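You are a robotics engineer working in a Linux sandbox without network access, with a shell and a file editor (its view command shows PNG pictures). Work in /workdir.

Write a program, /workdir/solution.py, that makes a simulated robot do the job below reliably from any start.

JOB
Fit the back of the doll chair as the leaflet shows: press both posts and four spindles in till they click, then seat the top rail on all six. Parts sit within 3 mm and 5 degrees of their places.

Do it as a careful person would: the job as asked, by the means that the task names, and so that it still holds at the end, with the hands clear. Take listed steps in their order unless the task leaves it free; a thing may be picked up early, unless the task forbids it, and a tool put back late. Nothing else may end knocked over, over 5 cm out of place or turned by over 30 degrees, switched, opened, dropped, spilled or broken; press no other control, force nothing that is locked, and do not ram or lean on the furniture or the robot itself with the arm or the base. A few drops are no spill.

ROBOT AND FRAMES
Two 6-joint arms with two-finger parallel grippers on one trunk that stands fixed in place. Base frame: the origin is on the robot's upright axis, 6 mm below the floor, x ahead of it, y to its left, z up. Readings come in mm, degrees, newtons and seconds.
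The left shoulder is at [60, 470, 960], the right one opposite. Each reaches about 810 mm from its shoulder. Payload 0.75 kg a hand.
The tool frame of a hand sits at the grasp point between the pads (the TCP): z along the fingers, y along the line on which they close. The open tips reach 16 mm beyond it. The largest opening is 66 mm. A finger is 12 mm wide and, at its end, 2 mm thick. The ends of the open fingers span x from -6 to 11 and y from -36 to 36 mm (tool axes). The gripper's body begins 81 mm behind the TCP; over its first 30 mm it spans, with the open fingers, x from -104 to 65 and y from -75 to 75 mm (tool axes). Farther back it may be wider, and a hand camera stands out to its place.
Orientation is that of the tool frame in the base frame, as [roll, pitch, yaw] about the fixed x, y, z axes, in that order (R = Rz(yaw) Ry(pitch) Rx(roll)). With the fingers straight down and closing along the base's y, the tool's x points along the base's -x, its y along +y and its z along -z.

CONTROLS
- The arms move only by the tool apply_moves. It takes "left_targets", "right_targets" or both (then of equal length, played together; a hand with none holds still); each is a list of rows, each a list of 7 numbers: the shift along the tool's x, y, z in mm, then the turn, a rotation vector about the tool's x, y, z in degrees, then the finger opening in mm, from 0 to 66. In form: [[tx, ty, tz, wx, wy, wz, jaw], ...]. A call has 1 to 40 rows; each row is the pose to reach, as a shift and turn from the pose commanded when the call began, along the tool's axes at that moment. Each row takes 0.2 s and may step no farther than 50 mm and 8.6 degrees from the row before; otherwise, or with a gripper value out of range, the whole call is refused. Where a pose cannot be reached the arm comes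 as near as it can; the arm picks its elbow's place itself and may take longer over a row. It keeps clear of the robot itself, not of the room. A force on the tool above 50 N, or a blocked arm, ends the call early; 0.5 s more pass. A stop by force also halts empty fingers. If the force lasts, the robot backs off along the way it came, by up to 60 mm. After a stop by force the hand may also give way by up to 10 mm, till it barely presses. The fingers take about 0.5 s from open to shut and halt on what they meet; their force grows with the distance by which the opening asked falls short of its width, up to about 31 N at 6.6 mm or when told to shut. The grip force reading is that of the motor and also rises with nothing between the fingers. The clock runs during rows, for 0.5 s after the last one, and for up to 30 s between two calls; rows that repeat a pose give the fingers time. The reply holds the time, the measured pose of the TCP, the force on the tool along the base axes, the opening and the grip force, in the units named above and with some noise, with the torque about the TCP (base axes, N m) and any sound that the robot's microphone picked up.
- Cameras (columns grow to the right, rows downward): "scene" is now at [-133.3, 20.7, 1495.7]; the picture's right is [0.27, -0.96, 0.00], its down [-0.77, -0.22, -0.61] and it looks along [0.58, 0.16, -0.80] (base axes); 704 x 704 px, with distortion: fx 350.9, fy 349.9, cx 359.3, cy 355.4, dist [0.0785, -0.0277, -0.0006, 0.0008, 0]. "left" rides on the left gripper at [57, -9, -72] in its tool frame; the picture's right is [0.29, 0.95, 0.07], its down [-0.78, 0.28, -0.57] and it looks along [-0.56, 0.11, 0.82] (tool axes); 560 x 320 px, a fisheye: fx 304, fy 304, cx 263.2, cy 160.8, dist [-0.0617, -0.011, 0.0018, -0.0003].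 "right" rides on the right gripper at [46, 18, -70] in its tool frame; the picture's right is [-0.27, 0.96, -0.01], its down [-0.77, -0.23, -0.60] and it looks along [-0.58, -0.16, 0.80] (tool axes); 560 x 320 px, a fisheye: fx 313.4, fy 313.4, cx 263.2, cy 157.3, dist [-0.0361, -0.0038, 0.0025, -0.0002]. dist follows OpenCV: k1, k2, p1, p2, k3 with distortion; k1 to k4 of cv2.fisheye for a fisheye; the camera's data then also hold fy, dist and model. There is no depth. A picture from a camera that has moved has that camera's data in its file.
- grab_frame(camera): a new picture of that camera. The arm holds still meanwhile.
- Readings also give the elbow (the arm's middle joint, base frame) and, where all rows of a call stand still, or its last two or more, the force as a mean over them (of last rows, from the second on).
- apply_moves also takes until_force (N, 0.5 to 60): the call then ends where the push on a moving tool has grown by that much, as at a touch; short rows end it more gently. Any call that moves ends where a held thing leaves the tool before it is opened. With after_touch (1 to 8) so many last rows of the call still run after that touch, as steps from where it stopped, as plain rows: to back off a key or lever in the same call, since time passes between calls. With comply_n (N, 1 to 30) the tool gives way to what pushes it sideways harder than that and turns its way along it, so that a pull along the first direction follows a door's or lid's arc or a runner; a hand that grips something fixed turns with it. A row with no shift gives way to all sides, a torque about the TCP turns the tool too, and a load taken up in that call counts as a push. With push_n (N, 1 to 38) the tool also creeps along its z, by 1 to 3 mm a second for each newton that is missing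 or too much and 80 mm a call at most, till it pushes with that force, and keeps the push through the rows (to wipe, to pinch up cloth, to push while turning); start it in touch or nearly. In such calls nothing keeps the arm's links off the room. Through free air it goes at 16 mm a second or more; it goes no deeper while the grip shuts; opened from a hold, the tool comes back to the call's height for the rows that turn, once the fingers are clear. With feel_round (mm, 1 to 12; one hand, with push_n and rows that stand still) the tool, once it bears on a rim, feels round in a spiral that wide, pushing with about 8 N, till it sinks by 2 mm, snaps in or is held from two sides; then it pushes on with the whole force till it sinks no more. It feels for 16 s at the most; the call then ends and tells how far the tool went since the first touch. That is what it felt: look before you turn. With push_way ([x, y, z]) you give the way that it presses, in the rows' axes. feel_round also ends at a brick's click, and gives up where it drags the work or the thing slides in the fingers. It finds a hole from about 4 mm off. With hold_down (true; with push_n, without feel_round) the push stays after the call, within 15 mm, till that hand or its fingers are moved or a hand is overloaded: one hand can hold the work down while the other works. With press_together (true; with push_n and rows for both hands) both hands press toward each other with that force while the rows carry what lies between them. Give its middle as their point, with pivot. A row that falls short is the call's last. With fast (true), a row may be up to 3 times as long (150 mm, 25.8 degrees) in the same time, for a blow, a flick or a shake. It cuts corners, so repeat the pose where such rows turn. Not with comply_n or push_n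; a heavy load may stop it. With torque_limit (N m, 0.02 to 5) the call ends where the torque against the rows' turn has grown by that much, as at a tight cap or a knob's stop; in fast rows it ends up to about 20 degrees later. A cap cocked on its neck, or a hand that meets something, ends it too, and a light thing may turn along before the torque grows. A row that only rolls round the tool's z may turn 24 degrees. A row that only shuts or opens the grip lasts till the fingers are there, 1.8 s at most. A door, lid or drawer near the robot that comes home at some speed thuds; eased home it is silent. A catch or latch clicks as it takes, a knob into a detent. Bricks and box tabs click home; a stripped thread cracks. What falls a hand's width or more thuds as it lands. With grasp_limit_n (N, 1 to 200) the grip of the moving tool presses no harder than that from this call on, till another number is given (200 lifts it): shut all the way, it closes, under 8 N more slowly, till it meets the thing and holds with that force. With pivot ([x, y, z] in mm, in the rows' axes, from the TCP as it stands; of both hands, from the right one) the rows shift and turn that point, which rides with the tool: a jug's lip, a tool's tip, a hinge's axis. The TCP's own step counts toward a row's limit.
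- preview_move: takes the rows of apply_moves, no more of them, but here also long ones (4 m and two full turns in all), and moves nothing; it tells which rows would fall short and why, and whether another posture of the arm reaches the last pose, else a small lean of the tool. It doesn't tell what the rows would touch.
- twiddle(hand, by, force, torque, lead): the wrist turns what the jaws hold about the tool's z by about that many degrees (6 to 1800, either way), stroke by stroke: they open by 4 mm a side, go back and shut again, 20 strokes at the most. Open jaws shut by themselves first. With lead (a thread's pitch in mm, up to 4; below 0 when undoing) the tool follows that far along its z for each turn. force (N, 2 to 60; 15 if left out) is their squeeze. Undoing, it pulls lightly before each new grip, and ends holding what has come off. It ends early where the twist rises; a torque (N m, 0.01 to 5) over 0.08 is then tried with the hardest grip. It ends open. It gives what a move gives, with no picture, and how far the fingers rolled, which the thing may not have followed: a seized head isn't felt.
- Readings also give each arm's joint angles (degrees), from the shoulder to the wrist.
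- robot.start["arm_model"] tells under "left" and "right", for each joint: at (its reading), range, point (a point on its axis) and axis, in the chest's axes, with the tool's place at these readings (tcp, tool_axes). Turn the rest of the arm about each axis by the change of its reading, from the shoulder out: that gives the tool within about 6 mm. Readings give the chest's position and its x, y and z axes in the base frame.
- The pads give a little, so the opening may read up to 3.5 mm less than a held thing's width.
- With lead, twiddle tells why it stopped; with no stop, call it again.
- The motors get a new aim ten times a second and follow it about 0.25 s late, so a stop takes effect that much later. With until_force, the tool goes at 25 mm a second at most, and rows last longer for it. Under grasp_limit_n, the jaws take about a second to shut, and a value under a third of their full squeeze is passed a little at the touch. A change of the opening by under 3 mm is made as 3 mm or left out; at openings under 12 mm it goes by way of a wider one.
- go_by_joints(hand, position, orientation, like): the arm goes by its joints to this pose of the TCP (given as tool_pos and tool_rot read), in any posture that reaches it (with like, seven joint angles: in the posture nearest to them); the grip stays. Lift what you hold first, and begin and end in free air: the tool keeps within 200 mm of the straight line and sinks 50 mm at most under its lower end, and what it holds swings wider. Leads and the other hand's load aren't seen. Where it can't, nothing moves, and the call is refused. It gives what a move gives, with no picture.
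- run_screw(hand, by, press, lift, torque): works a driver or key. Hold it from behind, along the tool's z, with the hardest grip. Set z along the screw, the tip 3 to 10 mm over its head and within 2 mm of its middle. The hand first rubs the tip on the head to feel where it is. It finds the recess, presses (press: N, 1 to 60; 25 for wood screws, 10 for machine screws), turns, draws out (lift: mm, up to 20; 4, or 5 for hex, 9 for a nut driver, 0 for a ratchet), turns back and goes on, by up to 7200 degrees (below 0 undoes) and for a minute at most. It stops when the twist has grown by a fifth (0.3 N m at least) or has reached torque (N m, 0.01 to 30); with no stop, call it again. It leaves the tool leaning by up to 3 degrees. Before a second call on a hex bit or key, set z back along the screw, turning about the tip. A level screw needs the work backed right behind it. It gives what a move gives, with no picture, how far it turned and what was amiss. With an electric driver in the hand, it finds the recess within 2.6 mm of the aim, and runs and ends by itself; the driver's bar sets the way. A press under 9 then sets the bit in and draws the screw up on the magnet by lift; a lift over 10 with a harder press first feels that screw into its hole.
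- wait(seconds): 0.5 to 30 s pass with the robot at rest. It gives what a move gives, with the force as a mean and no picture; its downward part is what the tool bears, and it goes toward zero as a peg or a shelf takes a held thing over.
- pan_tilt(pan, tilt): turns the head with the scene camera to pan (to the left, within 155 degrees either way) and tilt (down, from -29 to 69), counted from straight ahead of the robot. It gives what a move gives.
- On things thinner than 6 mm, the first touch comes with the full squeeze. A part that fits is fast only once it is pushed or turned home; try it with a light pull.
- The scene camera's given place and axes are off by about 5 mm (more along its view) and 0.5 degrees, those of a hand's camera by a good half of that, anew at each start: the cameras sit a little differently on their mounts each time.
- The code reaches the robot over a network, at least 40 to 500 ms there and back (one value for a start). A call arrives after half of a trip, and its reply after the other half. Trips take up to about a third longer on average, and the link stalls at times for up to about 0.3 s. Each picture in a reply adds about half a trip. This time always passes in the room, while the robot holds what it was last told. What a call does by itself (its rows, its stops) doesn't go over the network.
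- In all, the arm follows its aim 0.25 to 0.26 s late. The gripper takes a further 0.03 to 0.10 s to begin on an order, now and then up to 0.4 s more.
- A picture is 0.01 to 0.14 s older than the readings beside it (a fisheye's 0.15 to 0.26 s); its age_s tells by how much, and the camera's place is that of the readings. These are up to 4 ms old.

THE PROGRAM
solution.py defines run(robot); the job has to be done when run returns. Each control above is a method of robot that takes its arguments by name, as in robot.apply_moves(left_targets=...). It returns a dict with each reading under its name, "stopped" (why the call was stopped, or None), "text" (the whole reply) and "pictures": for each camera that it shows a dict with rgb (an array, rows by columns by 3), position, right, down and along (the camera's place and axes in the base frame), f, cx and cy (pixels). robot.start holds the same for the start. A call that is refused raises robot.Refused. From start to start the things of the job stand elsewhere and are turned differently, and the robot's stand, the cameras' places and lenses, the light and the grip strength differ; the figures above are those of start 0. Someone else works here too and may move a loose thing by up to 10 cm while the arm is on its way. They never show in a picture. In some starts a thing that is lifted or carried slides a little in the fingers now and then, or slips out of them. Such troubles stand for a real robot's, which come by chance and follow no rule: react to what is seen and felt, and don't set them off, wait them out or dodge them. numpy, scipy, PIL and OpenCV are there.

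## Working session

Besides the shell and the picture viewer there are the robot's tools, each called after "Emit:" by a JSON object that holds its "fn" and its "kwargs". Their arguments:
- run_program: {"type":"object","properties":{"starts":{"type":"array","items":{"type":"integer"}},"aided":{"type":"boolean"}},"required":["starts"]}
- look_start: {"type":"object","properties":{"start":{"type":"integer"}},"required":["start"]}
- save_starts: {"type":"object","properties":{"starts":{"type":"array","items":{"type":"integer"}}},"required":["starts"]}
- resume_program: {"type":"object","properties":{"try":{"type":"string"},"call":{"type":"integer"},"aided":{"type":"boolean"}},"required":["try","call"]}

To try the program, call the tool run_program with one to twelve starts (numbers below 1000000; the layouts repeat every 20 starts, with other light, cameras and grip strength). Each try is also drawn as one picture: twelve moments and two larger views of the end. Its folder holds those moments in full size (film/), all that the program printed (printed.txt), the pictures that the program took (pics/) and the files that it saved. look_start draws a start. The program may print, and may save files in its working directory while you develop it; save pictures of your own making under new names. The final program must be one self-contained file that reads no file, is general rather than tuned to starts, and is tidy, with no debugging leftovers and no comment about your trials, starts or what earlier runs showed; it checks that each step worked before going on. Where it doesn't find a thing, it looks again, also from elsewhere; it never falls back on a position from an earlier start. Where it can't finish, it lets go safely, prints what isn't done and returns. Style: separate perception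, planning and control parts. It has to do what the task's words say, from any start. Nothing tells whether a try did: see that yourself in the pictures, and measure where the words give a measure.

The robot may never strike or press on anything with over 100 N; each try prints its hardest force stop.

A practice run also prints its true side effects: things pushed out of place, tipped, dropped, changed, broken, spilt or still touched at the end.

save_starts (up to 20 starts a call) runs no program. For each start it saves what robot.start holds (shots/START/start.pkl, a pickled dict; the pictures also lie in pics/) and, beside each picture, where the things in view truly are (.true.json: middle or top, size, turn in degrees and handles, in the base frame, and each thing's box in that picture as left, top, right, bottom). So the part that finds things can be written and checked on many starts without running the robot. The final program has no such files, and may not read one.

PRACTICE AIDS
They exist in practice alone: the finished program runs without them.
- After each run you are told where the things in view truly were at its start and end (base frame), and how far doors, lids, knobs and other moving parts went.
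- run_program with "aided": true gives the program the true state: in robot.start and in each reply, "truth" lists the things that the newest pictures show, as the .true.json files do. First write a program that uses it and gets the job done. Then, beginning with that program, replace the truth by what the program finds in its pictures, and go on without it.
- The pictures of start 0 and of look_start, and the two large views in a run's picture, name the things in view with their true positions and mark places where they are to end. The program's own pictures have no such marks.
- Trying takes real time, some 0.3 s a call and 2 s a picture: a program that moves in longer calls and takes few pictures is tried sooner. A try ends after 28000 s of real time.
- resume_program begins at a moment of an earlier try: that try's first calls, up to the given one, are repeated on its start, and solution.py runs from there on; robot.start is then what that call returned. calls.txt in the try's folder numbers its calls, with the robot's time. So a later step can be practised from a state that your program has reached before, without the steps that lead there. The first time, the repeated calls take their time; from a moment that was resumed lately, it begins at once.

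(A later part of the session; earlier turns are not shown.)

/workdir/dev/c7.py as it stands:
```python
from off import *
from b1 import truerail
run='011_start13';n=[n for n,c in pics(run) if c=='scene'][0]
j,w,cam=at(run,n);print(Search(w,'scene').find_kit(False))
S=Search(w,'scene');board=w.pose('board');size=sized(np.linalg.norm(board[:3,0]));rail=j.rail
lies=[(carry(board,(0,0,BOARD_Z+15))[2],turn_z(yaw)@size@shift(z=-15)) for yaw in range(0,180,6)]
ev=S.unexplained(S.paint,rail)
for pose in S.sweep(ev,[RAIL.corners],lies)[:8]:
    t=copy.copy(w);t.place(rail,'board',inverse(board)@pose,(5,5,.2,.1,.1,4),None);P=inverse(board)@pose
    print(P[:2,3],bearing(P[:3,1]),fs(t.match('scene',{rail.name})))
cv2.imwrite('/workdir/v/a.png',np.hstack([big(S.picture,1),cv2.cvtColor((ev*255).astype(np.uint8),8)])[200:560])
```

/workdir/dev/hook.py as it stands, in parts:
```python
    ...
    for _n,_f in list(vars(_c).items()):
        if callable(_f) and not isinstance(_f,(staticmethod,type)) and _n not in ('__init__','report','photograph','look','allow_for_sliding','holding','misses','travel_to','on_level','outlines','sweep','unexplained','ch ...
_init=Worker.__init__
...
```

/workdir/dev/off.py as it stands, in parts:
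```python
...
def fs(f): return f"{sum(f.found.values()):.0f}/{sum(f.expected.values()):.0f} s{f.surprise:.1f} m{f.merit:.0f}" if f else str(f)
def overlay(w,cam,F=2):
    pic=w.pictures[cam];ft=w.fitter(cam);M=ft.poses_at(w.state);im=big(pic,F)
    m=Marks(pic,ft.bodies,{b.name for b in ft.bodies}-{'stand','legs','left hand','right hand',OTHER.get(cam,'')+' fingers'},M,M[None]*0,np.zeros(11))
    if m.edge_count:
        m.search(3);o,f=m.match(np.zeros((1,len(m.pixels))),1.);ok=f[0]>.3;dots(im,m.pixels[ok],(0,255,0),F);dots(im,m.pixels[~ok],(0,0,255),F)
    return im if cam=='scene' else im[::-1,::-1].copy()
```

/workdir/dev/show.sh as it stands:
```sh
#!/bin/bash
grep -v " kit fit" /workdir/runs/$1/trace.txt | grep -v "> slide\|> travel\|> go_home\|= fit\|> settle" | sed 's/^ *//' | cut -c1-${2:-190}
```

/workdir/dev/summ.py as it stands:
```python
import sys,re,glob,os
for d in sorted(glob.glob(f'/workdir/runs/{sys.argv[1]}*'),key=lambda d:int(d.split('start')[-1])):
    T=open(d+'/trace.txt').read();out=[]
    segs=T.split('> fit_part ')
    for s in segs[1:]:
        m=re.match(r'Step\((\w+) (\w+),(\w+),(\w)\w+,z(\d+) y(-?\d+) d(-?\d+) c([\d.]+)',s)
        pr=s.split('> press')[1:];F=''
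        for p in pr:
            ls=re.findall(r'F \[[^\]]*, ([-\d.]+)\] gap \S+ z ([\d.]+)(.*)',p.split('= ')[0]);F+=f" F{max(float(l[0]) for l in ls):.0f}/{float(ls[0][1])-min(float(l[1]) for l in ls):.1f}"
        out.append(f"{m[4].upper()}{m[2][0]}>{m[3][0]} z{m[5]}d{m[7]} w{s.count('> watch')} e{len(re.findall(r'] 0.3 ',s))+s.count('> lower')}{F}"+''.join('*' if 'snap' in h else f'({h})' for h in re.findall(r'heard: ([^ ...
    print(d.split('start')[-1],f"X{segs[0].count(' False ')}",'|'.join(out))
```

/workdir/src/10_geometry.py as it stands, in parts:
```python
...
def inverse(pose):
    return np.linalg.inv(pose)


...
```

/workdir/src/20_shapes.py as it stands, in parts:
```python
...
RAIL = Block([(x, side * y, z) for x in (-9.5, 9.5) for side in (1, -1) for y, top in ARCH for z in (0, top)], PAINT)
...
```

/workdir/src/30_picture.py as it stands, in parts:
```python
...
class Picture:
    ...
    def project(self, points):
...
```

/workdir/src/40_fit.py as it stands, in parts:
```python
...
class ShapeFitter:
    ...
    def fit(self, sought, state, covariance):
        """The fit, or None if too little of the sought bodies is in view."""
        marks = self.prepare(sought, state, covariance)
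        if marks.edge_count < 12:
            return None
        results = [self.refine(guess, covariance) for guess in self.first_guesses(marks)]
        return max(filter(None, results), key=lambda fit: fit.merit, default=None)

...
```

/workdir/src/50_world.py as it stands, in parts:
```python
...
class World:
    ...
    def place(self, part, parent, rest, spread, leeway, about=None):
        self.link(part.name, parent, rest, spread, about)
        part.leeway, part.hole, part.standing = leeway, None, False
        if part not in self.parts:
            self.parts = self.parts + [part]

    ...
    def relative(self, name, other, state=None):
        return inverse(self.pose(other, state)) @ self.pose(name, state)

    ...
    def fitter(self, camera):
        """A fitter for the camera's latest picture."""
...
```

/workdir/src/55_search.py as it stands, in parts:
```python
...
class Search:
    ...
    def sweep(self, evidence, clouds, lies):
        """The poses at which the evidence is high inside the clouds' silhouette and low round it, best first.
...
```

Emit:
{"fn": "run_program", "kwargs": {"starts": [1005,2012,3001,4009,5010,6004,7015,8016,9017,10018,11019,12013]}}

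```text
start 1005: the program ran to its end; ended at 567 s after 310 calls; force stops 0; side effects: chair crest is still touched; picture: runs/012_start1005/film.png
truly, at the start (base frame, mm): top rail middle [484.0, 136.0, 781.0], turned 24.0 degrees; back post middle [400.0, 216.0, 824.0], turned 14.0 degrees; back post middle [385.0, 143.0, 824.0], turned -126.0 degrees; spindle middle [317.0, -186.0, 824.0], turned 158.0 degrees; spindle middle [302.0, -259.0, 824.0], turned -170.0 degrees; spindle middle [408.0, -205.0, 824.0], turned -55.0 degrees; spindle middle [393.0, -278.0, 824.0], turned 5.0 degrees; doll chair middle [431.0, -48.0, 814.0], turned -102.0 degrees; chair work board middle [413.0, -44.0, 761.0], turned -102.0 degrees
truly, at the end (base frame, mm): top rail middle [390.0, -35.0, 921.0], turned 79.0 degrees; back post middle [497.0, 3.0, 913.0], turned -46.0 degrees; back post middle [471.0, -121.0, 913.0], turned 167.0 degrees; spindle middle [482.0, -70.0, 913.0], turned 98.0 degrees; spindle middle [487.0, -47.0, 913.0], turned 142.0 degrees; spindle middle [477.0, -94.0, 913.0], turned -155.0 degrees; spindle middle [492.0, -23.0, 913.0], turned -35.0 degrees; doll chair middle [431.0, -48.0, 815.0], turned -102.0 degrees; chair work board middle [413.0, -44.0, 761.0], turned -102.0 degrees; chair leaflet middle [611.0, -368.0, 871.0], turned -100.0 degrees
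EXC Trouble('top rail is not seen in the hand')
END calls 310 t 566.5 cpu 68

start 2012: the program ran to its end; ended at 699 s after 353 calls; force stops 0; side effects: none; picture: runs/012_start2012/film.png
truly, at the start (base frame, mm): top rail middle [623.0, 239.0, 770.0], turned 88.0 degrees; back post middle [506.0, 331.0, 814.0], turned -153.0 degrees; back post middle [491.0, 257.0, 814.0], turned -157.0 degrees; spindle middle [425.0, -76.0, 814.0], turned 49.0 degrees; spindle middle [410.0, -150.0, 814.0], turned 83.0 degrees; spindle middle [517.0, -95.0, 814.0], turned -159.0 degrees; spindle middle [503.0, -169.0, 814.0], turned 113.0 degrees; folded teal t-shirt middle [337.0, -617.0, 761.0]; doll chair middle [539.0, 64.0, 804.0], turned -101.0 degrees; folded teal t-shirt middle [345.0, -619.0, 741.0]; chair work board middle [521.0, 68.0, 750.0], turned -101.0 degrees
truly, at the end (base frame, mm): top rail middle [594.0, 54.0, 969.0], turned 79.0 degrees; back post middle [581.0, -9.0, 904.0], turned -125.0 degrees; back post middle [606.0, 117.0, 904.0], turned -133.0 degrees; spindle middle [600.0, 90.0, 904.0], turned 73.0 degrees; spindle middle [586.0, 18.0, 904.0], turned 94.0 degrees; spindle middle [591.0, 42.0, 904.0], turned 129.0 degrees; spindle middle [596.0, 66.0, 904.0], turned 62.0 degrees; doll chair middle [540.0, 64.0, 804.0], turned -101.0 degrees; folded teal t-shirt middle [337.0, -617.0, 761.0]
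END calls 353 t 699.2 cpu 72

start 3001: the program ran to its end; ended at 642 s after 328 calls; force stops 0; side effects: none; picture: runs/012_start3001/film.png
truly, at the start (base frame, mm): top rail middle [506.0, 186.0, 775.0], turned -78.0 degrees; back post middle [399.0, 273.0, 820.0], turned -152.0 degrees; back post middle [385.0, 197.0, 820.0], turned -21.0 degrees; spindle middle [322.0, -145.0, 820.0], turned 35.0 degrees; spindle middle [308.0, -222.0, 820.0], turned -28.0 degrees; spindle middle [417.0, -163.0, 820.0], turned -92.0 degrees; spindle middle [403.0, -239.0, 820.0], turned -133.0 degrees; doll chair middle [437.0, 0.0, 810.0], turned -100.0 degrees; chair work board middle [418.0, 4.0, 754.0], turned -100.0 degrees
truly, at the end (base frame, mm): top rail middle [492.0, -10.0, 979.0], turned -100.0 degrees; back post middle [481.0, -75.0, 912.0], turned -128.0 degrees; back post middle [505.0, 55.0, 912.0], turned 36.0 degrees; spindle middle [486.0, -47.0, 912.0], turned 65.0 degrees; spindle middle [495.0, 3.0, 912.0], turned -57.0 degrees; spindle middle [490.0, -22.0, 912.0], turned -162.0 degrees; spindle middle [499.0, 27.0, 912.0], turned 165.0 degrees; chair leaflet middle [654.0, -339.0, 867.0], turned -100.0 degrees; doll chair middle [437.0, 0.0, 810.0], turned -100.0 degrees
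END calls 328 t 642.0 cpu 62

start 4009: the program ran to its end; ended at 632 s after 357 calls; force stops 0; side effects: none; picture: runs/012_start4009/film.png
truly, at the start (base frame, mm): top rail middle [450.0, 289.0, 786.0], turned 87.0 degrees; back post middle [322.0, 334.0, 831.0], turned -154.0 degrees; back post middle [337.0, 258.0, 831.0], turned 124.0 degrees; spindle middle [402.0, -83.0, 831.0], turned 143.0 degrees; spindle middle [417.0, -159.0, 831.0], turned 67.0 degrees; spindle middle [497.0, -65.0, 831.0], turned 156.0 degrees; spindle middle [511.0, -141.0, 831.0], turned 113.0 degrees; doll chair middle [456.0, 94.0, 820.0], turned -79.0 degrees; chair work board middle [438.0, 91.0, 765.0], turned -79.0 degrees
truly, at the end (base frame, mm): top rail middle [512.0, 104.0, 989.0], turned 101.0 degrees; back post middle [524.0, 40.0, 922.0], turned -96.0 degrees; back post middle [499.0, 169.0, 922.0], turned 145.0 degrees; spindle middle [505.0, 142.0, 922.0], turned 171.0 degrees; spindle middle [509.0, 117.0, 922.0], turned 113.0 degrees; spindle middle [519.0, 68.0, 922.0], turned 72.0 degrees; spindle middle [514.0, 92.0, 922.0], turned 71.0 degrees; doll chair middle [457.0, 94.0, 821.0], turned -79.0 degrees
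END calls 357 t 631.5 cpu 78

start 5010: the program ran to its end; ended at 635 s after 276 calls; force stops 0; side effects: none; picture: runs/012_start5010/film.png
truly, at the start (base frame, mm): top rail middle [432.0, 290.0, 776.0], turned 180.0 degrees; back post middle [300.0, 324.0, 820.0], turned -133.0 degrees; back post middle [306.0, 248.0, 820.0], turned 2.0 degrees; spindle middle [334.0, -96.0, 820.0], turned -159.0 degrees; spindle middle [340.0, -172.0, 820.0], turned -164.0 degrees; spindle middle [429.0, -88.0, 820.0], turned -159.0 degrees; spindle middle [436.0, -164.0, 820.0], turned 149.0 degrees; doll chair middle [407.0, 73.0, 810.0], turned -85.0 degrees; chair work board middle [387.0, 72.0, 755.0], turned -85.0 degrees; chair leaflet middle [663.0, -48.0, 866.0], turned -85.0 degrees
truly, at the end (base frame, mm): top rail middle [462.0, 77.0, 978.0], turned 95.0 degrees; back post middle [467.0, 13.0, 911.0], turned -62.0 degrees; back post middle [457.0, 143.0, 911.0], turned 70.0 degrees; spindle middle [459.0, 115.0, 911.0], turned -131.0 degrees; spindle middle [461.0, 90.0, 911.0], turned -133.0 degrees; spindle middle [465.0, 41.0, 911.0], turned 108.0 degrees; spindle middle [463.0, 65.0, 911.0], turned 85.0 degrees; doll chair middle [407.0, 73.0, 811.0], turned -85.0 degrees
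END calls 276 t 634.8 cpu 78

start 6004: the program ran to its end; ended at 626 s after 313 calls; force stops 0; side effects: none; picture: runs/012_start6004/film.png
truly, at the start (base frame, mm): top rail middle [473.0, 282.0, 773.0], turned -100.0 degrees; back post middle [362.0, 331.0, 819.0], turned -57.0 degrees; back post middle [357.0, 252.0, 819.0], turned 16.0 degrees; spindle middle [331.0, -104.0, 819.0], turned -23.0 degrees; spindle middle [325.0, -183.0, 819.0], turned -179.0 degrees; spindle middle [430.0, -111.0, 819.0], turned 138.0 degrees; spindle middle [424.0, -190.0, 819.0], turned 70.0 degrees; doll chair middle [432.0, 58.0, 809.0], turned -94.0 degrees; chair work board middle [412.0, 59.0, 752.0], turned -94.0 degrees
truly, at the end (base frame, mm): top rail middle [489.0, 53.0, 982.0], turned -94.0 degrees; back post middle [485.0, -14.0, 913.0], turned -4.0 degrees; back post middle [494.0, 121.0, 913.0], turned 77.0 degrees; spindle middle [492.0, 92.0, 913.0], turned -6.0 degrees; spindle middle [487.0, 15.0, 913.0], turned -149.0 degrees; spindle middle [489.0, 41.0, 913.0], turned 69.0 degrees; spindle middle [490.0, 66.0, 913.0], turned 23.0 degrees; doll chair middle [432.0, 58.0, 809.0], turned -94.0 degrees
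END calls 313 t 625.7 cpu 81

start 7015: the program ran to its end; ended at 662 s after 300 calls; force stops 0; side effects: none; picture: runs/012_start7015/film.png
truly, at the start (base frame, mm): top rail middle [505.0, 213.0, 781.0], turned -63.0 degrees; back post middle [379.0, 259.0, 825.0], turned 54.0 degrees; back post middle [377.0, 184.0, 825.0], turned -23.0 degrees; spindle middle [370.0, -152.0, 825.0], turned 174.0 degrees; spindle middle [368.0, -227.0, 825.0], turned -152.0 degrees; spindle middle [463.0, -154.0, 825.0], turned -10.0 degrees; spindle middle [462.0, -229.0, 825.0], turned -141.0 degrees; doll chair middle [457.0, 5.0, 815.0], turned -91.0 degrees; chair work board middle [439.0, 6.0, 761.0], turned -91.0 degrees
truly, at the end (base frame, mm): top rail middle [512.0, 3.0, 978.0], turned -91.0 degrees; back post middle [510.0, -60.0, 913.0], turned 99.0 degrees; back post middle [513.0, 67.0, 913.0], turned 28.0 degrees; spindle middle [511.0, -33.0, 913.0], turned -153.0 degrees; spindle middle [513.0, 40.0, 913.0], turned -133.0 degrees; spindle middle [512.0, -8.0, 913.0], turned -84.0 degrees; spindle middle [512.0, 16.0, 913.0], turned -147.0 degrees; doll chair middle [458.0, 5.0, 815.0], turned -91.0 degrees
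END calls 300 t 662.1 cpu 68

start 8016: the program ran to its end; ended at 650 s after 285 calls; force stops 0; side effects: none; picture: runs/012_start8016/film.png
truly, at the start (base frame, mm): top rail middle [394.0, 298.0, 772.0], turned -65.0 degrees; back post middle [252.0, 354.0, 816.0], turned -140.0 degrees; back post middle [261.0, 278.0, 816.0], turned -122.0 degrees; spindle middle [300.0, -65.0, 816.0], turned 51.0 degrees; spindle middle [308.0, -141.0, 816.0], turned 51.0 degrees; spindle middle [395.0, -54.0, 816.0], turned -88.0 degrees; spindle middle [403.0, -130.0, 816.0], turned -79.0 degrees; doll chair middle [367.0, 107.0, 806.0], turned -84.0 degrees; chair work board middle [348.0, 105.0, 751.0], turned -84.0 degrees; chair leaflet middle [652.0, -104.0, 859.0], turned -82.0 degrees
truly, at the end (base frame, mm): top rail middle [423.0, 112.0, 974.0], turned -84.0 degrees; back post middle [429.0, 48.0, 907.0], turned -80.0 degrees; back post middle [415.0, 177.0, 907.0], turned -46.0 degrees; spindle middle [426.0, 76.0, 907.0], turned 30.0 degrees; spindle middle [421.0, 125.0, 907.0], turned 63.0 degrees; spindle middle [424.0, 100.0, 907.0], turned -106.0 degrees; spindle middle [418.0, 150.0, 907.0], turned -45.0 degrees; doll chair middle [367.0, 107.0, 807.0], turned -84.0 degrees; chair work board middle [348.0, 104.0, 751.0], turned -84.0 degrees; folded teal t-shirt middle [407.0, -606.0, 762.0]
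END calls 285 t 649.5 cpu 73

start 9017: the program ran to its end; ended at 766 s after 376 calls; force stops 0; side effects: none; picture: runs/012_start9017/film.png
truly, at the start (base frame, mm): top rail middle [488.0, 290.0, 771.0], turned 135.0 degrees; back post middle [349.0, 324.0, 817.0], turned 15.0 degrees; back post middle [355.0, 245.0, 817.0], turned 119.0 degrees; spindle middle [379.0, -110.0, 817.0], turned 78.0 degrees; spindle middle [385.0, -188.0, 817.0], turned -149.0 degrees; spindle middle [478.0, -103.0, 817.0], turned 92.0 degrees; spindle middle [483.0, -182.0, 817.0], turned 148.0 degrees; doll chair middle [456.0, 64.0, 807.0], turned -86.0 degrees; chair work board middle [437.0, 63.0, 750.0], turned -86.0 degrees
truly, at the end (base frame, mm): top rail middle [514.0, 67.0, 979.0], turned 94.0 degrees; back post middle [518.0, 1.0, 911.0], turned 62.0 degrees; back post middle [509.0, 135.0, 911.0], turned 108.0 degrees; spindle middle [516.0, 29.0, 911.0], turned 94.0 degrees; spindle middle [511.0, 106.0, 911.0], turned 146.0 degrees; spindle middle [514.0, 55.0, 911.0], turned 27.0 degrees; spindle middle [513.0, 81.0, 911.0], turned 86.0 degrees; doll chair middle [456.0, 64.0, 807.0], turned -86.0 degrees
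END calls 376 t 765.9 cpu 80

start 10018: the program ran to its end; ended at 566 s after 259 calls; force stops 0; side effects: none; picture: runs/012_start10018/film.png
truly, at the start (base frame, mm): top rail middle [451.0, 201.0, 769.0], turned -63.0 degrees; back post middle [353.0, 267.0, 814.0], turned 77.0 degrees; back post middle [341.0, 191.0, 814.0], turned -90.0 degrees; spindle middle [283.0, -147.0, 814.0], turned -179.0 degrees; spindle middle [271.0, -222.0, 814.0], turned -85.0 degrees; spindle middle [377.0, -163.0, 814.0], turned -88.0 degrees; spindle middle [365.0, -238.0, 814.0], turned 97.0 degrees; doll chair middle [395.0, -2.0, 804.0], turned -100.0 degrees; chair work board middle [376.0, 2.0, 749.0], turned -100.0 degrees; chair leaflet middle [612.0, -312.0, 862.0], turned -94.0 degrees
truly, at the end (base frame, mm): top rail middle [450.0, -11.0, 971.0], turned -100.0 degrees; back post middle [439.0, -75.0, 904.0], turned 90.0 degrees; back post middle [460.0, 53.0, 904.0], turned -80.0 degrees; spindle middle [452.0, 1.0, 904.0], turned -159.0 degrees; spindle middle [456.0, 26.0, 904.0], turned -120.0 degrees; spindle middle [443.0, -48.0, 904.0], turned 159.0 degrees; spindle middle [448.0, -23.0, 904.0], turned 31.0 degrees; chair leaflet middle [612.0, -312.0, 862.0], turned -94.0 degrees; doll chair middle [395.0, -2.0, 804.0], turned -100.0 degrees
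END calls 259 t 566.4 cpu 71

start 11019: the program ran to its end; ended at 586 s after 304 calls; force stops 0; side effects: none; picture: runs/012_start11019/film.png
truly, at the start (base frame, mm): top rail middle [460.0, 256.0, 770.0], turned 53.0 degrees; back post middle [349.0, 318.0, 815.0], turned -114.0 degrees; back post middle [357.0, 241.0, 815.0], turned 116.0 degrees; spindle middle [393.0, -104.0, 815.0], turned -39.0 degrees; spindle middle [401.0, -181.0, 815.0], turned -40.0 degrees; spindle middle [489.0, -94.0, 815.0], turned -103.0 degrees; spindle middle [497.0, -171.0, 815.0], turned -19.0 degrees; doll chair middle [463.0, 68.0, 805.0], turned -84.0 degrees; chair work board middle [443.0, 66.0, 750.0], turned -84.0 degrees
truly, at the end (base frame, mm): top rail middle [518.0, 73.0, 974.0], turned 96.0 degrees; back post middle [525.0, 9.0, 907.0], turned -58.0 degrees; back post middle [511.0, 139.0, 907.0], turned 158.0 degrees; spindle middle [514.0, 111.0, 907.0], turned -1.0 degrees; spindle middle [517.0, 86.0, 907.0], turned 5.0 degrees; spindle middle [522.0, 36.0, 907.0], turned 172.0 degrees; spindle middle [520.0, 61.0, 907.0], turned -66.0 degrees; doll chair middle [463.0, 68.0, 805.0], turned -84.0 degrees
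END calls 304 t 585.5 cpu 64

start 12013: the program ran to its end; ended at 551 s after 284 calls; force stops 0; side effects: none; picture: runs/012_start12013/film.png
truly, at the start (base frame, mm): top rail middle [509.0, 245.0, 778.0], turned -144.0 degrees; back post middle [391.0, 272.0, 822.0], turned 150.0 degrees; back post middle [397.0, 197.0, 822.0], turned -99.0 degrees; spindle middle [427.0, -138.0, 822.0], turned 104.0 degrees; spindle middle [433.0, -212.0, 822.0], turned 143.0 degrees; spindle middle [520.0, -130.0, 822.0], turned 29.0 degrees; spindle middle [526.0, -204.0, 822.0], turned 111.0 degrees; doll chair middle [497.0, 28.0, 812.0], turned -85.0 degrees; folded teal t-shirt middle [617.0, -684.0, 770.0]; chair work board middle [478.0, 26.0, 758.0], turned -85.0 degrees; folded teal t-shirt middle [613.0, -676.0, 750.0]
truly, at the end (base frame, mm): top rail middle [509.0, 246.0, 778.0], turned -144.0 degrees; back post middle [556.0, -31.0, 911.0], turned -176.0 degrees; back post middle [545.0, 96.0, 911.0], turned -45.0 degrees; spindle middle [552.0, 20.0, 911.0], turned 38.0 degrees; spindle middle [547.0, 69.0, 911.0], turned 92.0 degrees; spindle middle [554.0, -4.0, 911.0], turned -52.0 degrees; spindle middle [550.0, 45.0, 911.0], turned 58.0 degrees; doll chair middle [497.0, 28.0, 812.0], turned -85.0 degrees; chair work board middle [478.0, 26.0, 758.0], turned -85.0 degrees; chair leaflet middle [787.0, -74.0, 866.0], turned -86.0 degrees
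EXC KeyError('top base')
END calls 284 t 550.7 cpu 64
```

```bash
cd /workdir && sed -i "s/pr=s.split('> press')/pr=s.split('> press ')/; s/p.split('= ')\[0\]/re.split('> |= ',p)[0]/" dev/summ.py && python dev/summ.py 012; dev/show.sh 012_start1005 200 | grep -v "^File\|^\^\|Traceback\|^~" | tail -42 | head -34; head -20 runs/012_start12013/trace.txt | cut -c1-150
```

```text
1005 X0 L2>5 z56d38 w2 e1 F5/0.0 F6/0.0*|L1>0 z56d56 w3 e1 F6/0.0 F10/0.0*|R4>1 z83d56 w1 e1 F3/0.0 F2/0.0*|R2>2 z83d56 w1 e1 F5/0.0 F8/0.0*|R1>3 z72d46 w1 e1 F5/0.0 F5/0.0*|R3>4 z72d30 w1 e1 F7/0.0 F5/0.0*|Lr>N z26d74 w0 e1 F3/0.0|Rr>N z27d50 w0 e0 X1!
2012 X0 L1>5 z56d46 w1 e1 F5/0.0 F6/0.0*|L2>0 z56d56 w4 e1 F5/0.0 F5/0.0*|L1>1 z72d38 w1 e1 F-0/0.0 F4/0.0*|R4>2 z72d22 w2 e1 F9/0.0 F4/0.0*|R3>3 z72d30 w4 e1 F1/0.0 F1/0.0* X3|L2>4 z72d30 w4 e1 F4/0.0 F2/0.0*|Lr>N z23d58 w0 e1 F6/0.0|Rr>N z25d18 w1 e1 F7/0.0
3001 X0 L1>5 z56d46 w1 e1 F2/0.0 F6/0.0*|L2>0 z56d56 w1 e1 F3/0.0 F6/0.0*|R4>1 z72d46 w1 e1 F1/0.0 F6/0.0*|R2>2 z83d56 w2 e2 F2/0.0*|R3>3 z56d38 w1 e1 F1/0.0 F5/0.0*|L1>4 z72d30 w1 e1 F4/0.0*|Lr>N z27d42 w2 e1 F0/0.0 X1
4009 X0 L1>5 z56d56 w2 e1 F1/0.0 F5/0.0*|L2>0 z56d56 w3 e1 F0/0.0 F7/0.0*|L1>1 z72d38 w2 e1 F7/0.0*|R2>2 z56d30 w2 e2 F-1/0.0 F3/0.0*|R4>3 z72d38 w3 e2 F4/0.0 F3/0.0*|R3>4 z72d22 w1 e1 F4/0.0 F4/0.0*|Lr>N z27d58 w1 e1 F7/0.0
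5010 X0 L1>5 z56d56 w2 e1 F3/0.0*|L2>0 z56d56 w1 e1 F3/0.0*|L1>1 z72d38 w1 e1 F6/0.0*|R2>2 z72d46 w4 e4 F6/0.0*|R4>3 z56d38 w2 e1 F7/0.0*|R3>4 z72d30 w2 e1 F1/0.0*|Lr>N z27d66 w3 e1 F13/0.0
6004 X0 L1>5 z56d56 w4 e2 F2/0.0*|L2>0 z56d56 w1 e1 F4/0.0*|L1>1 z56d38 w3 e1 F7/0.0 F7/0.0*|R4>2 z72d46 w1 e1 F6/0.0*|R3>3 z56d38 w2 e1 F7/0.0*|L2>4 z83d30 w5 e2 F0/0.0*|Lr>N z27d58 w3 e1 F0/0.0 X1
7015 X0 L1>5 z56d46 w3 e1 F2/0.0*|L2>0 z56d56 w3 e1 F3/0.0*|R2>1 z72d46 w1 e1 F2/0.0 F2/0.0*|R4>2 z83d56 w1 e1 F1/0.0*|R3>3 z83d46 w1 e1 F4/0.0 F5/0.0*|L1>4 z72d22 w4 e1 F6/0.0 F7/0.0*|Lr>N z27d42 w2 e1 F2/0.0 X1
8016 X0 L1>5 z56d56 w3 e2 F6/0.0 F11/0.0*|L2>0 z56d56 w3 e1 F6/0.0 F9/0.0*|L1>4 z83d56 w1 e1 F3/0.0*|L3>3 z83d56 w2 e1 F5/0.0 F9/0.0*|L2>2 z56d38 w3 e1 F7/0.0*|L4>1 z83d30 w2 e1 F7/0.0 F8/0.0*|Lr>N z27d66 w1 e1 F5/0.0
9017 X0 L1>5 z56d56 w2 e1 F4/0.0 F5/0.0*|L2>0 z56d56 w3 e1 F4/0.0*|R2>1 z56d30 w3 e1 F5/0.0 F2/0.0*|R4>2 z56d30 w3 e1 F5/0.0 F2/0.0*|R3>3 z56d38 w1 e1 F6/0.0 F8/0.0*|L1>4 z72d22 w4 e1 F6/0.0 F8/0.0*|Lr>N z27d50 w2 e1 F15/0.0 X1
10018 X0 L1>5 z56d56 w5 e2 F5/0.0*|L2>0 z56d56 w2 e1 F2/0.0*|R2>1 z83d56 w1 e1 F5/0.0*|R1>2 z83d56 w1 e1 F4/0.0*|R4>3 z56d38 w4 e1 F7/0.0*|R3>4 z72d22 w1 e1 F5/0.0*|Lr>N z27d50 w1 e1 F8/0.0
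11019 X0 L1>5 z56d56 w3 e1 F6/0.0 F6/0.0*|L2>0 z56d56 w3 e1 F5/0.0 F7/0.0*|R1>1 z56d30 w1 e1 F7/0.0*|R2>2 z72d38 w1 e1 F4/0.0*|R4>3 z72d38 w1 e1 F6/0.0*|R3>4 z72d22 w1 e1 F7/0.0*|Lr>N z27d58 w3 e1 F3/0.0
12013 X0 L1>5 z56d46 w2 e1 F2/0.0*|L2>0 z56d56 w1 e1 F4/0.0*|R2>1 z72d38 w1 e1 F4/0.0*|R4>2 z72d38 w3 e3 F1/0.0*|R1>3 z56d38 w1 e1 F6/0.0*|R3>4 z72d30 w4 e1 F8/0.0*!
> listen {'stopped': None, 'text': "t: 539.2\nleft_tool_pos: [388.9, -28.3, 891 [#296 t539]
#297 l 3 t 540.4 F [-5.66, 8.61, -2.25] gap 17.7 z 894.1  
> listen {'stopped': None, 'text': "t: 540.4\nleft_tool_pos: [389.3, -29.2, 894 [#297 t540]
#298 l 2 t 541.7 F [-9.02, 13.01, -3.22] gap 45.8 z 894.2  
> listen {'stopped': None, 'text': "t: 541.7\nleft_tool_pos: [389.3, -29.3, 894 [#298 t542]
> back_off left [#298 t542]
#299 l 9 t 544.1 F [-0.3, 0.0, -6.2] gap 45.8 z 944.9  
> listen {'stopped': None, 'text': "t: 544.1\nleft_tool_pos: [389.8, -11.9, 944 [#299 t544]
> listen {'stopped': None, 'text': 'taken', 'taken': '', 'pictures': {'left': { [#300 t544]
#300 left top rail fit 83/130 s2.7  miss [[-99.8, 5.1, -95.1], [-100.7, 5.1, -94.8]] lean [ 0.4 -0.1] doubt 2.04 (0.2s)
> fit_part Step(top rail,None,right,z27 y0 d50 c4.3) [#300 t544]
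> take Step(top rail,None,right,z27 y0 d50 c4.3) [#300 t544]
#301 l 27 t 551.2 F [7.6, -3.8, 5.8] gap 45.8 z 1113.3  
> listen {'stopped': None, 'text': "t: 551.2\nleft_tool_pos: [330.2, 339.8, 111 [#301 t551]
#302 r 2 t 552.4 F [9.04, 2.97, 5.71] gap 46.3 z 1110.6  
> listen {'stopped': None, 'text': "t: 552.4\nleft_tool_pos: [330.2, 339.8, 111 [#302 t552]
#303 r 19 t 556.8 F [-7.4, -8.4, -0.1] gap 46.3 z 959.6  
> listen {'stopped': None, 'text': "t: 556.8\nleft_tool_pos: [330.2, 339.9, 111 [#303 t557]
> listen {'stopped': None, 'text': 'taken', 'taken': '', 'pictures': {'right':  [#304 t557]
#304 right top rail fit 57/87 s2.1  miss [[-99.8, 5.2, -95.1], [-100.7, 5.2, -93.7]] lean [ 0.1 -0.6] doubt 1.85 (0.2s)
#305 r 11 t 560.6 F [-8.0, -7.8, 1.5] gap 46.3 z 911.2  
> listen {'stopped': None, 'text': "t: 560.6\nleft_tool_pos: [330.2, 339.9, 111 [#305 t561]
> listen {'stopped': None, 'text': 'taken', 'taken': '', 'pictures': {'right':  [#306 t561]
#306 right top rail fit 109/135 s1.2  miss [[-99.7, 5.0, -95.3], [-100.7, 4.9, -93.6]] lean [ 0.4 -0.7] doubt 1.44 (0.2s)
#307 r 7 t 563.0 F [-6.7, -9.4, 2.6] gap 46.3 z 905.1  
> listen {'stopped': None, 'text': "t: 563.0\nleft_tool_pos: [330.2, 339.9, 111 [#307 t563]
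#308 r 2 t 564.1 F [-8.12, -7.9, 1.69] gap 17.4 z 905.4  
> listen {'stopped': None, 'text': "t: 564.1\nleft_tool_pos: [330.2, 339.9, 111 [#308 t564]
#309 r 9 t 566.5 F [0.7, -0.1, -8.2] gap 17.4 z 941.3  
> listen {'stopped': None, 'text': "t: 566.5\nleft_tool_pos: [330.2, 339.9, 111 [#309 t566]
> listen {'stopped': None, 'text': 'taken', 'taken': '', 'pictures': {'right':  [#310 t566]
#310 right top rail False  pinch z27.0 y0.2 d-0.6 dip 50.1 -0.5 miss [[-98.7, 3.0, -58.8], [-99.3, 3.0, -58.1]] lean [-0.1 -0.3] doubt 1.81 (0.2s)
!! Trouble('top rail is not seen in the hand')
try: _run(_Robot(robot))
#0 left {'left fingers'} fit 55/55 s10.2  (0.1s)
#0 right {'right fingers'} fit 56/56 s2.1  (0.1s)
> work [#0 t0]
  > survey [#0 t0]
    #1 l 0 t 1.9 F [9.6, -4.9, 6.3] gap 65.9 z 1103.4  
    > listen {'stopped': None, 'text': 't: 1.9\nleft_tool_pos: [332.5, 338.5, 1103. [#1 t2]
    #2 r 0 t 4.1 F [8.9, 2.7, 6.6] gap 65.9 z 1102.6  
    > listen {'stopped': None, 'text': 't: 4.1\nleft_tool_pos: [332.4, 338.9, 1103. [#2 t4]
    > listen {'stopped': None, 'text': 'taken', 'taken': '', 'pictures': {'scene':  [#3 t4]
    > find_kit [#3 t4]
      = True
    > find_rail top rail [#3 t4]
      = False
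    > travel right [50.3, 31.5, 62.4, -0.8, 70.1, 2.9] [#3 t4]
      #4 r 23 t 15.3 F [-10.8, -15.2, -2.0] gap 65.9 z 975.4  
      > listen {'stopped': None, 'text': "t: 15.3\nleft_tool_pos: [332.4, 338.9, 1103 [#4 t15]
    > listen {'stopped': None, 'text': 'taken', 'taken': '', 'pictures': {'right':  [#5 t15]
    #5 right {'right fingers'} fit 56/56 s0.2  (0.0s)
    #5 right kit fit 414/451 s15.1 board [496.2  25.2 857.1] 5.6 0.9787 chair [ 0.3  0.  -0.1] (1.0s)
    > go_home right [#5 t15]
```

View /workdir/runs/012_start2012/film.png

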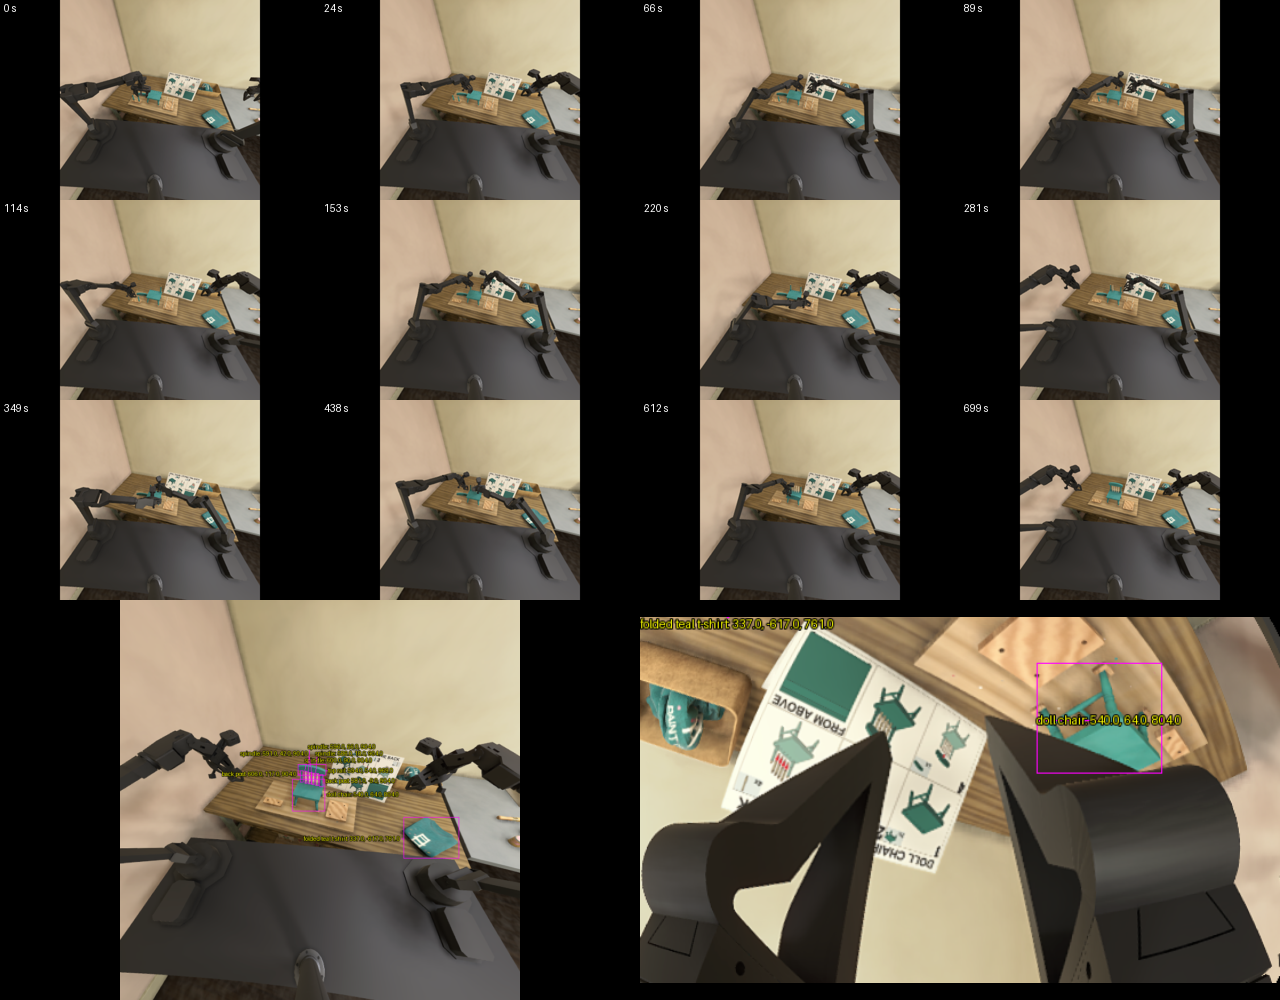

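```bash
cd /workdir && sed -i "s/'report','photograph'/'report','listen','photograph'/" dev/hook.py && sed -i '/> listen/d' runs/012*/trace.txt && python dev/summ.py 012 | sed 's/ z[0-9]*d[0-9]* w[0-9]*//g' ; grep -h " False " runs/012*/trace.txt | cut -c1-170; cd dev; sed -i "s/011_start13/012_start12013/; s/\[200:560\]/[300:460,200:450]/; s/^cv2.imwrite.*//" c7.py; cat >> c7.py <<'E'
t=copy.copy(w);t.place(rail,'board',inverse(board)@S.sweep(ev,[RAIL.corners],lies)[0],(5,5,.2,.1,.1,4),None);f=t.fitter('scene').fit({rail.name},t.state,t.covariance);print(fs(f));t.state=f.state
c=t.pictures['scene'].project(t.relative(rail.name,'scene camera')[:3,3]).astype(int)*8
cv2.imwrite('/workdir/v/a.png',np.hstack([overlay(t,'scene',8)[c[1]-320:c[1]+320,c[0]-250:c[0]+250],cv2.imread('/workdir/runs/012_start1005/o310_right.jpg')]))
E
python c7.py
```

```text
1005 X0 L2>5 e1 F11/0.3 F19/1.2*|L1>0 e1 F13/0.3 F14/3.4*|R4>1 e1 F12/5.1 F20/1.4*|R2>2 e1 F11/0.3 F16/1.5*|R1>3 e1 F13/0.3 F27/2.3*|R3>4 e1 F12/0.3 F24/2.3*|Lr>N e1 F12/0.0|Rr>N e0 X1!
2012 X0 L1>5 e1 F12/0.5 F24/2.1*|L2>0 e1 F11/0.2 F29/2.3*|L1>1 e1 F13/0.5 F27/2.2*|R4>2 e1 F12/0.0 F22/1.3*|R3>3 e1 F11/1.0 F28/1.8* X3|L2>4 e1 F13/0.3 F28/2.0*|Lr>N e1 F6/0.1|Rr>N e1 F19/0.1
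3001 X0 L1>5 e1 F15/0.4 F22/4.3*|L2>0 e1 F12/0.8 F28/3.8*|R4>1 e1 F13/0.5 F15/1.3*|R2>2 e2 F11/1.2*|R3>3 e1 F8/0.0 F13/1.4*|L1>4 e1 F11/1.2*|Lr>N e1 F20/1.1 X1
4009 X0 L1>5 e1 F14/0.4 F17/3.5*|L2>0 e1 F13/0.7 F25/2.5*|L1>1 e1 F9/0.9*|R2>2 e2 F15/0.7 F19/1.6*|R4>3 e2 F11/0.4 F25/4.8*|R3>4 e1 F11/0.1 F17/6.1*|Lr>N e1 F23/0.3
5010 X0 L1>5 e1 F9/1.1*|L2>0 e1 F13/1.1*|L1>1 e1 F10/1.1*|R2>2 e4 F10/1.2*|R4>3 e1 F7/0.0*|R3>4 e1 F8/2.5*|Lr>N e1 F23/0.0
6004 X0 L1>5 e2 F6/1.2*|L2>0 e1 F10/1.6*|L1>1 e1 F12/0.4 F13/4.8*|R4>2 e1 F9/1.2*|R3>3 e1 F11/6.6*|L2>4 e2 F11/5.9*|Lr>N e1 F26/5.2 X1
7015 X0 L1>5 e1 F9/1.0*|L2>0 e1 F12/1.5*|R2>1 e1 F14/0.3 F17/1.6*|R4>2 e1 F12/1.4*|R3>3 e1 F9/0.3 F18/1.9*|L1>4 e1 F11/0.4 F17/1.9*|Lr>N e1 F26/0.3 X1
8016 X0 L1>5 e2 F14/0.2 F11/1.2*|L2>0 e1 F13/0.0 F17/1.2*|L1>4 e1 F15/1.4*|L3>3 e1 F12/0.8 F20/1.3*|L2>2 e1 F11/1.0*|L4>1 e1 F11/0.0 F14/1.6*|Lr>N e1 F18/1.2
9017 X0 L1>5 e1 F12/0.5 F11/1.2*|L2>0 e1 F12/1.3*|R2>1 e1 F13/0.1 F32/2.8*|R4>2 e1 F11/0.5 F24/1.9*|R3>3 e1 F15/0.4 F31/1.9*|L1>4 e1 F11/0.1 F30/1.7*|Lr>N e1 F19/0.0 X1
10018 X0 L1>5 e2 F12/1.6*|L2>0 e1 F13/1.2*|R2>1 e1 F5/0.0*|R1>2 e1 F6/1.0*|R4>3 e1 F12/0.8*|R3>4 e1 F5/0.0*|Lr>N e1 F19/0.0
11019 X0 L1>5 e1 F13/0.3 F33/4.2*|L2>0 e1 F13/0.3 F24/2.1*|R1>1 e1 F7/0.0*|R2>2 e1 F4/0.0*|R4>3 e1 F11/1.4*|R3>4 e1 F7/0.9*|Lr>N e1 F23/0.7
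12013 X0 L1>5 e1 F6/4.3*|L2>0 e1 F11/1.3*|R2>1 e1 F8/0.8*|R4>2 e3 F10/1.9*|R1>3 e1 F9/2.3*|R3>4 e1 F13/1.3*!
      #310 right top rail False  pinch z27.0 y0.2 d-0.6 dip 50.1 -0.5 miss [[-98.7, 3.0, -58.8], [-99.3, 3.0, -58.1]] lean [-0.1 -0.3] doubt 1.81 (0.2s)
        #201 left kit False board [546.   62.3 854.3] -11.3 0.9905 chair [-0.1  0.1 -0. ] (0.8s)
        #203 left kit False board [546.   62.2 854.3] -11.3 0.9906 chair [-0.1  0.1 -0. ] (0.8s)
        #205 left kit False board [546.   62.2 854.4] -11.3 0.9906 chair [-0.1  0.1 -0. ] (0.7s)
      #287 left kit False board [443.3   3.5 864. ] -9.7 1.0141 chair [-0.2  0.1 -0.2] (0.2s)
      #277 left kit False board [428.1  73.7 864.1] -4.8 1.0395 chair [ 0.1  0.2 -0. ] (0.2s)
      #268 left kit False board [457.5   3.1 866.4] -1.5 0.9812 chair [-0.1  0.4 -0.2] (0.2s)
      #342 left kit False board [461.5  64.6 862. ] 3.7 1.0368 chair [-0.2 -0.  -0.2] (0.1s)
True
[ 32.01 220.11] -149.55847328036302 68/89 s14.7 m15
[ 32.3  217.06] -143.55847328036302 60/88 s18.1 m9
68/89 s14.7 m15
```

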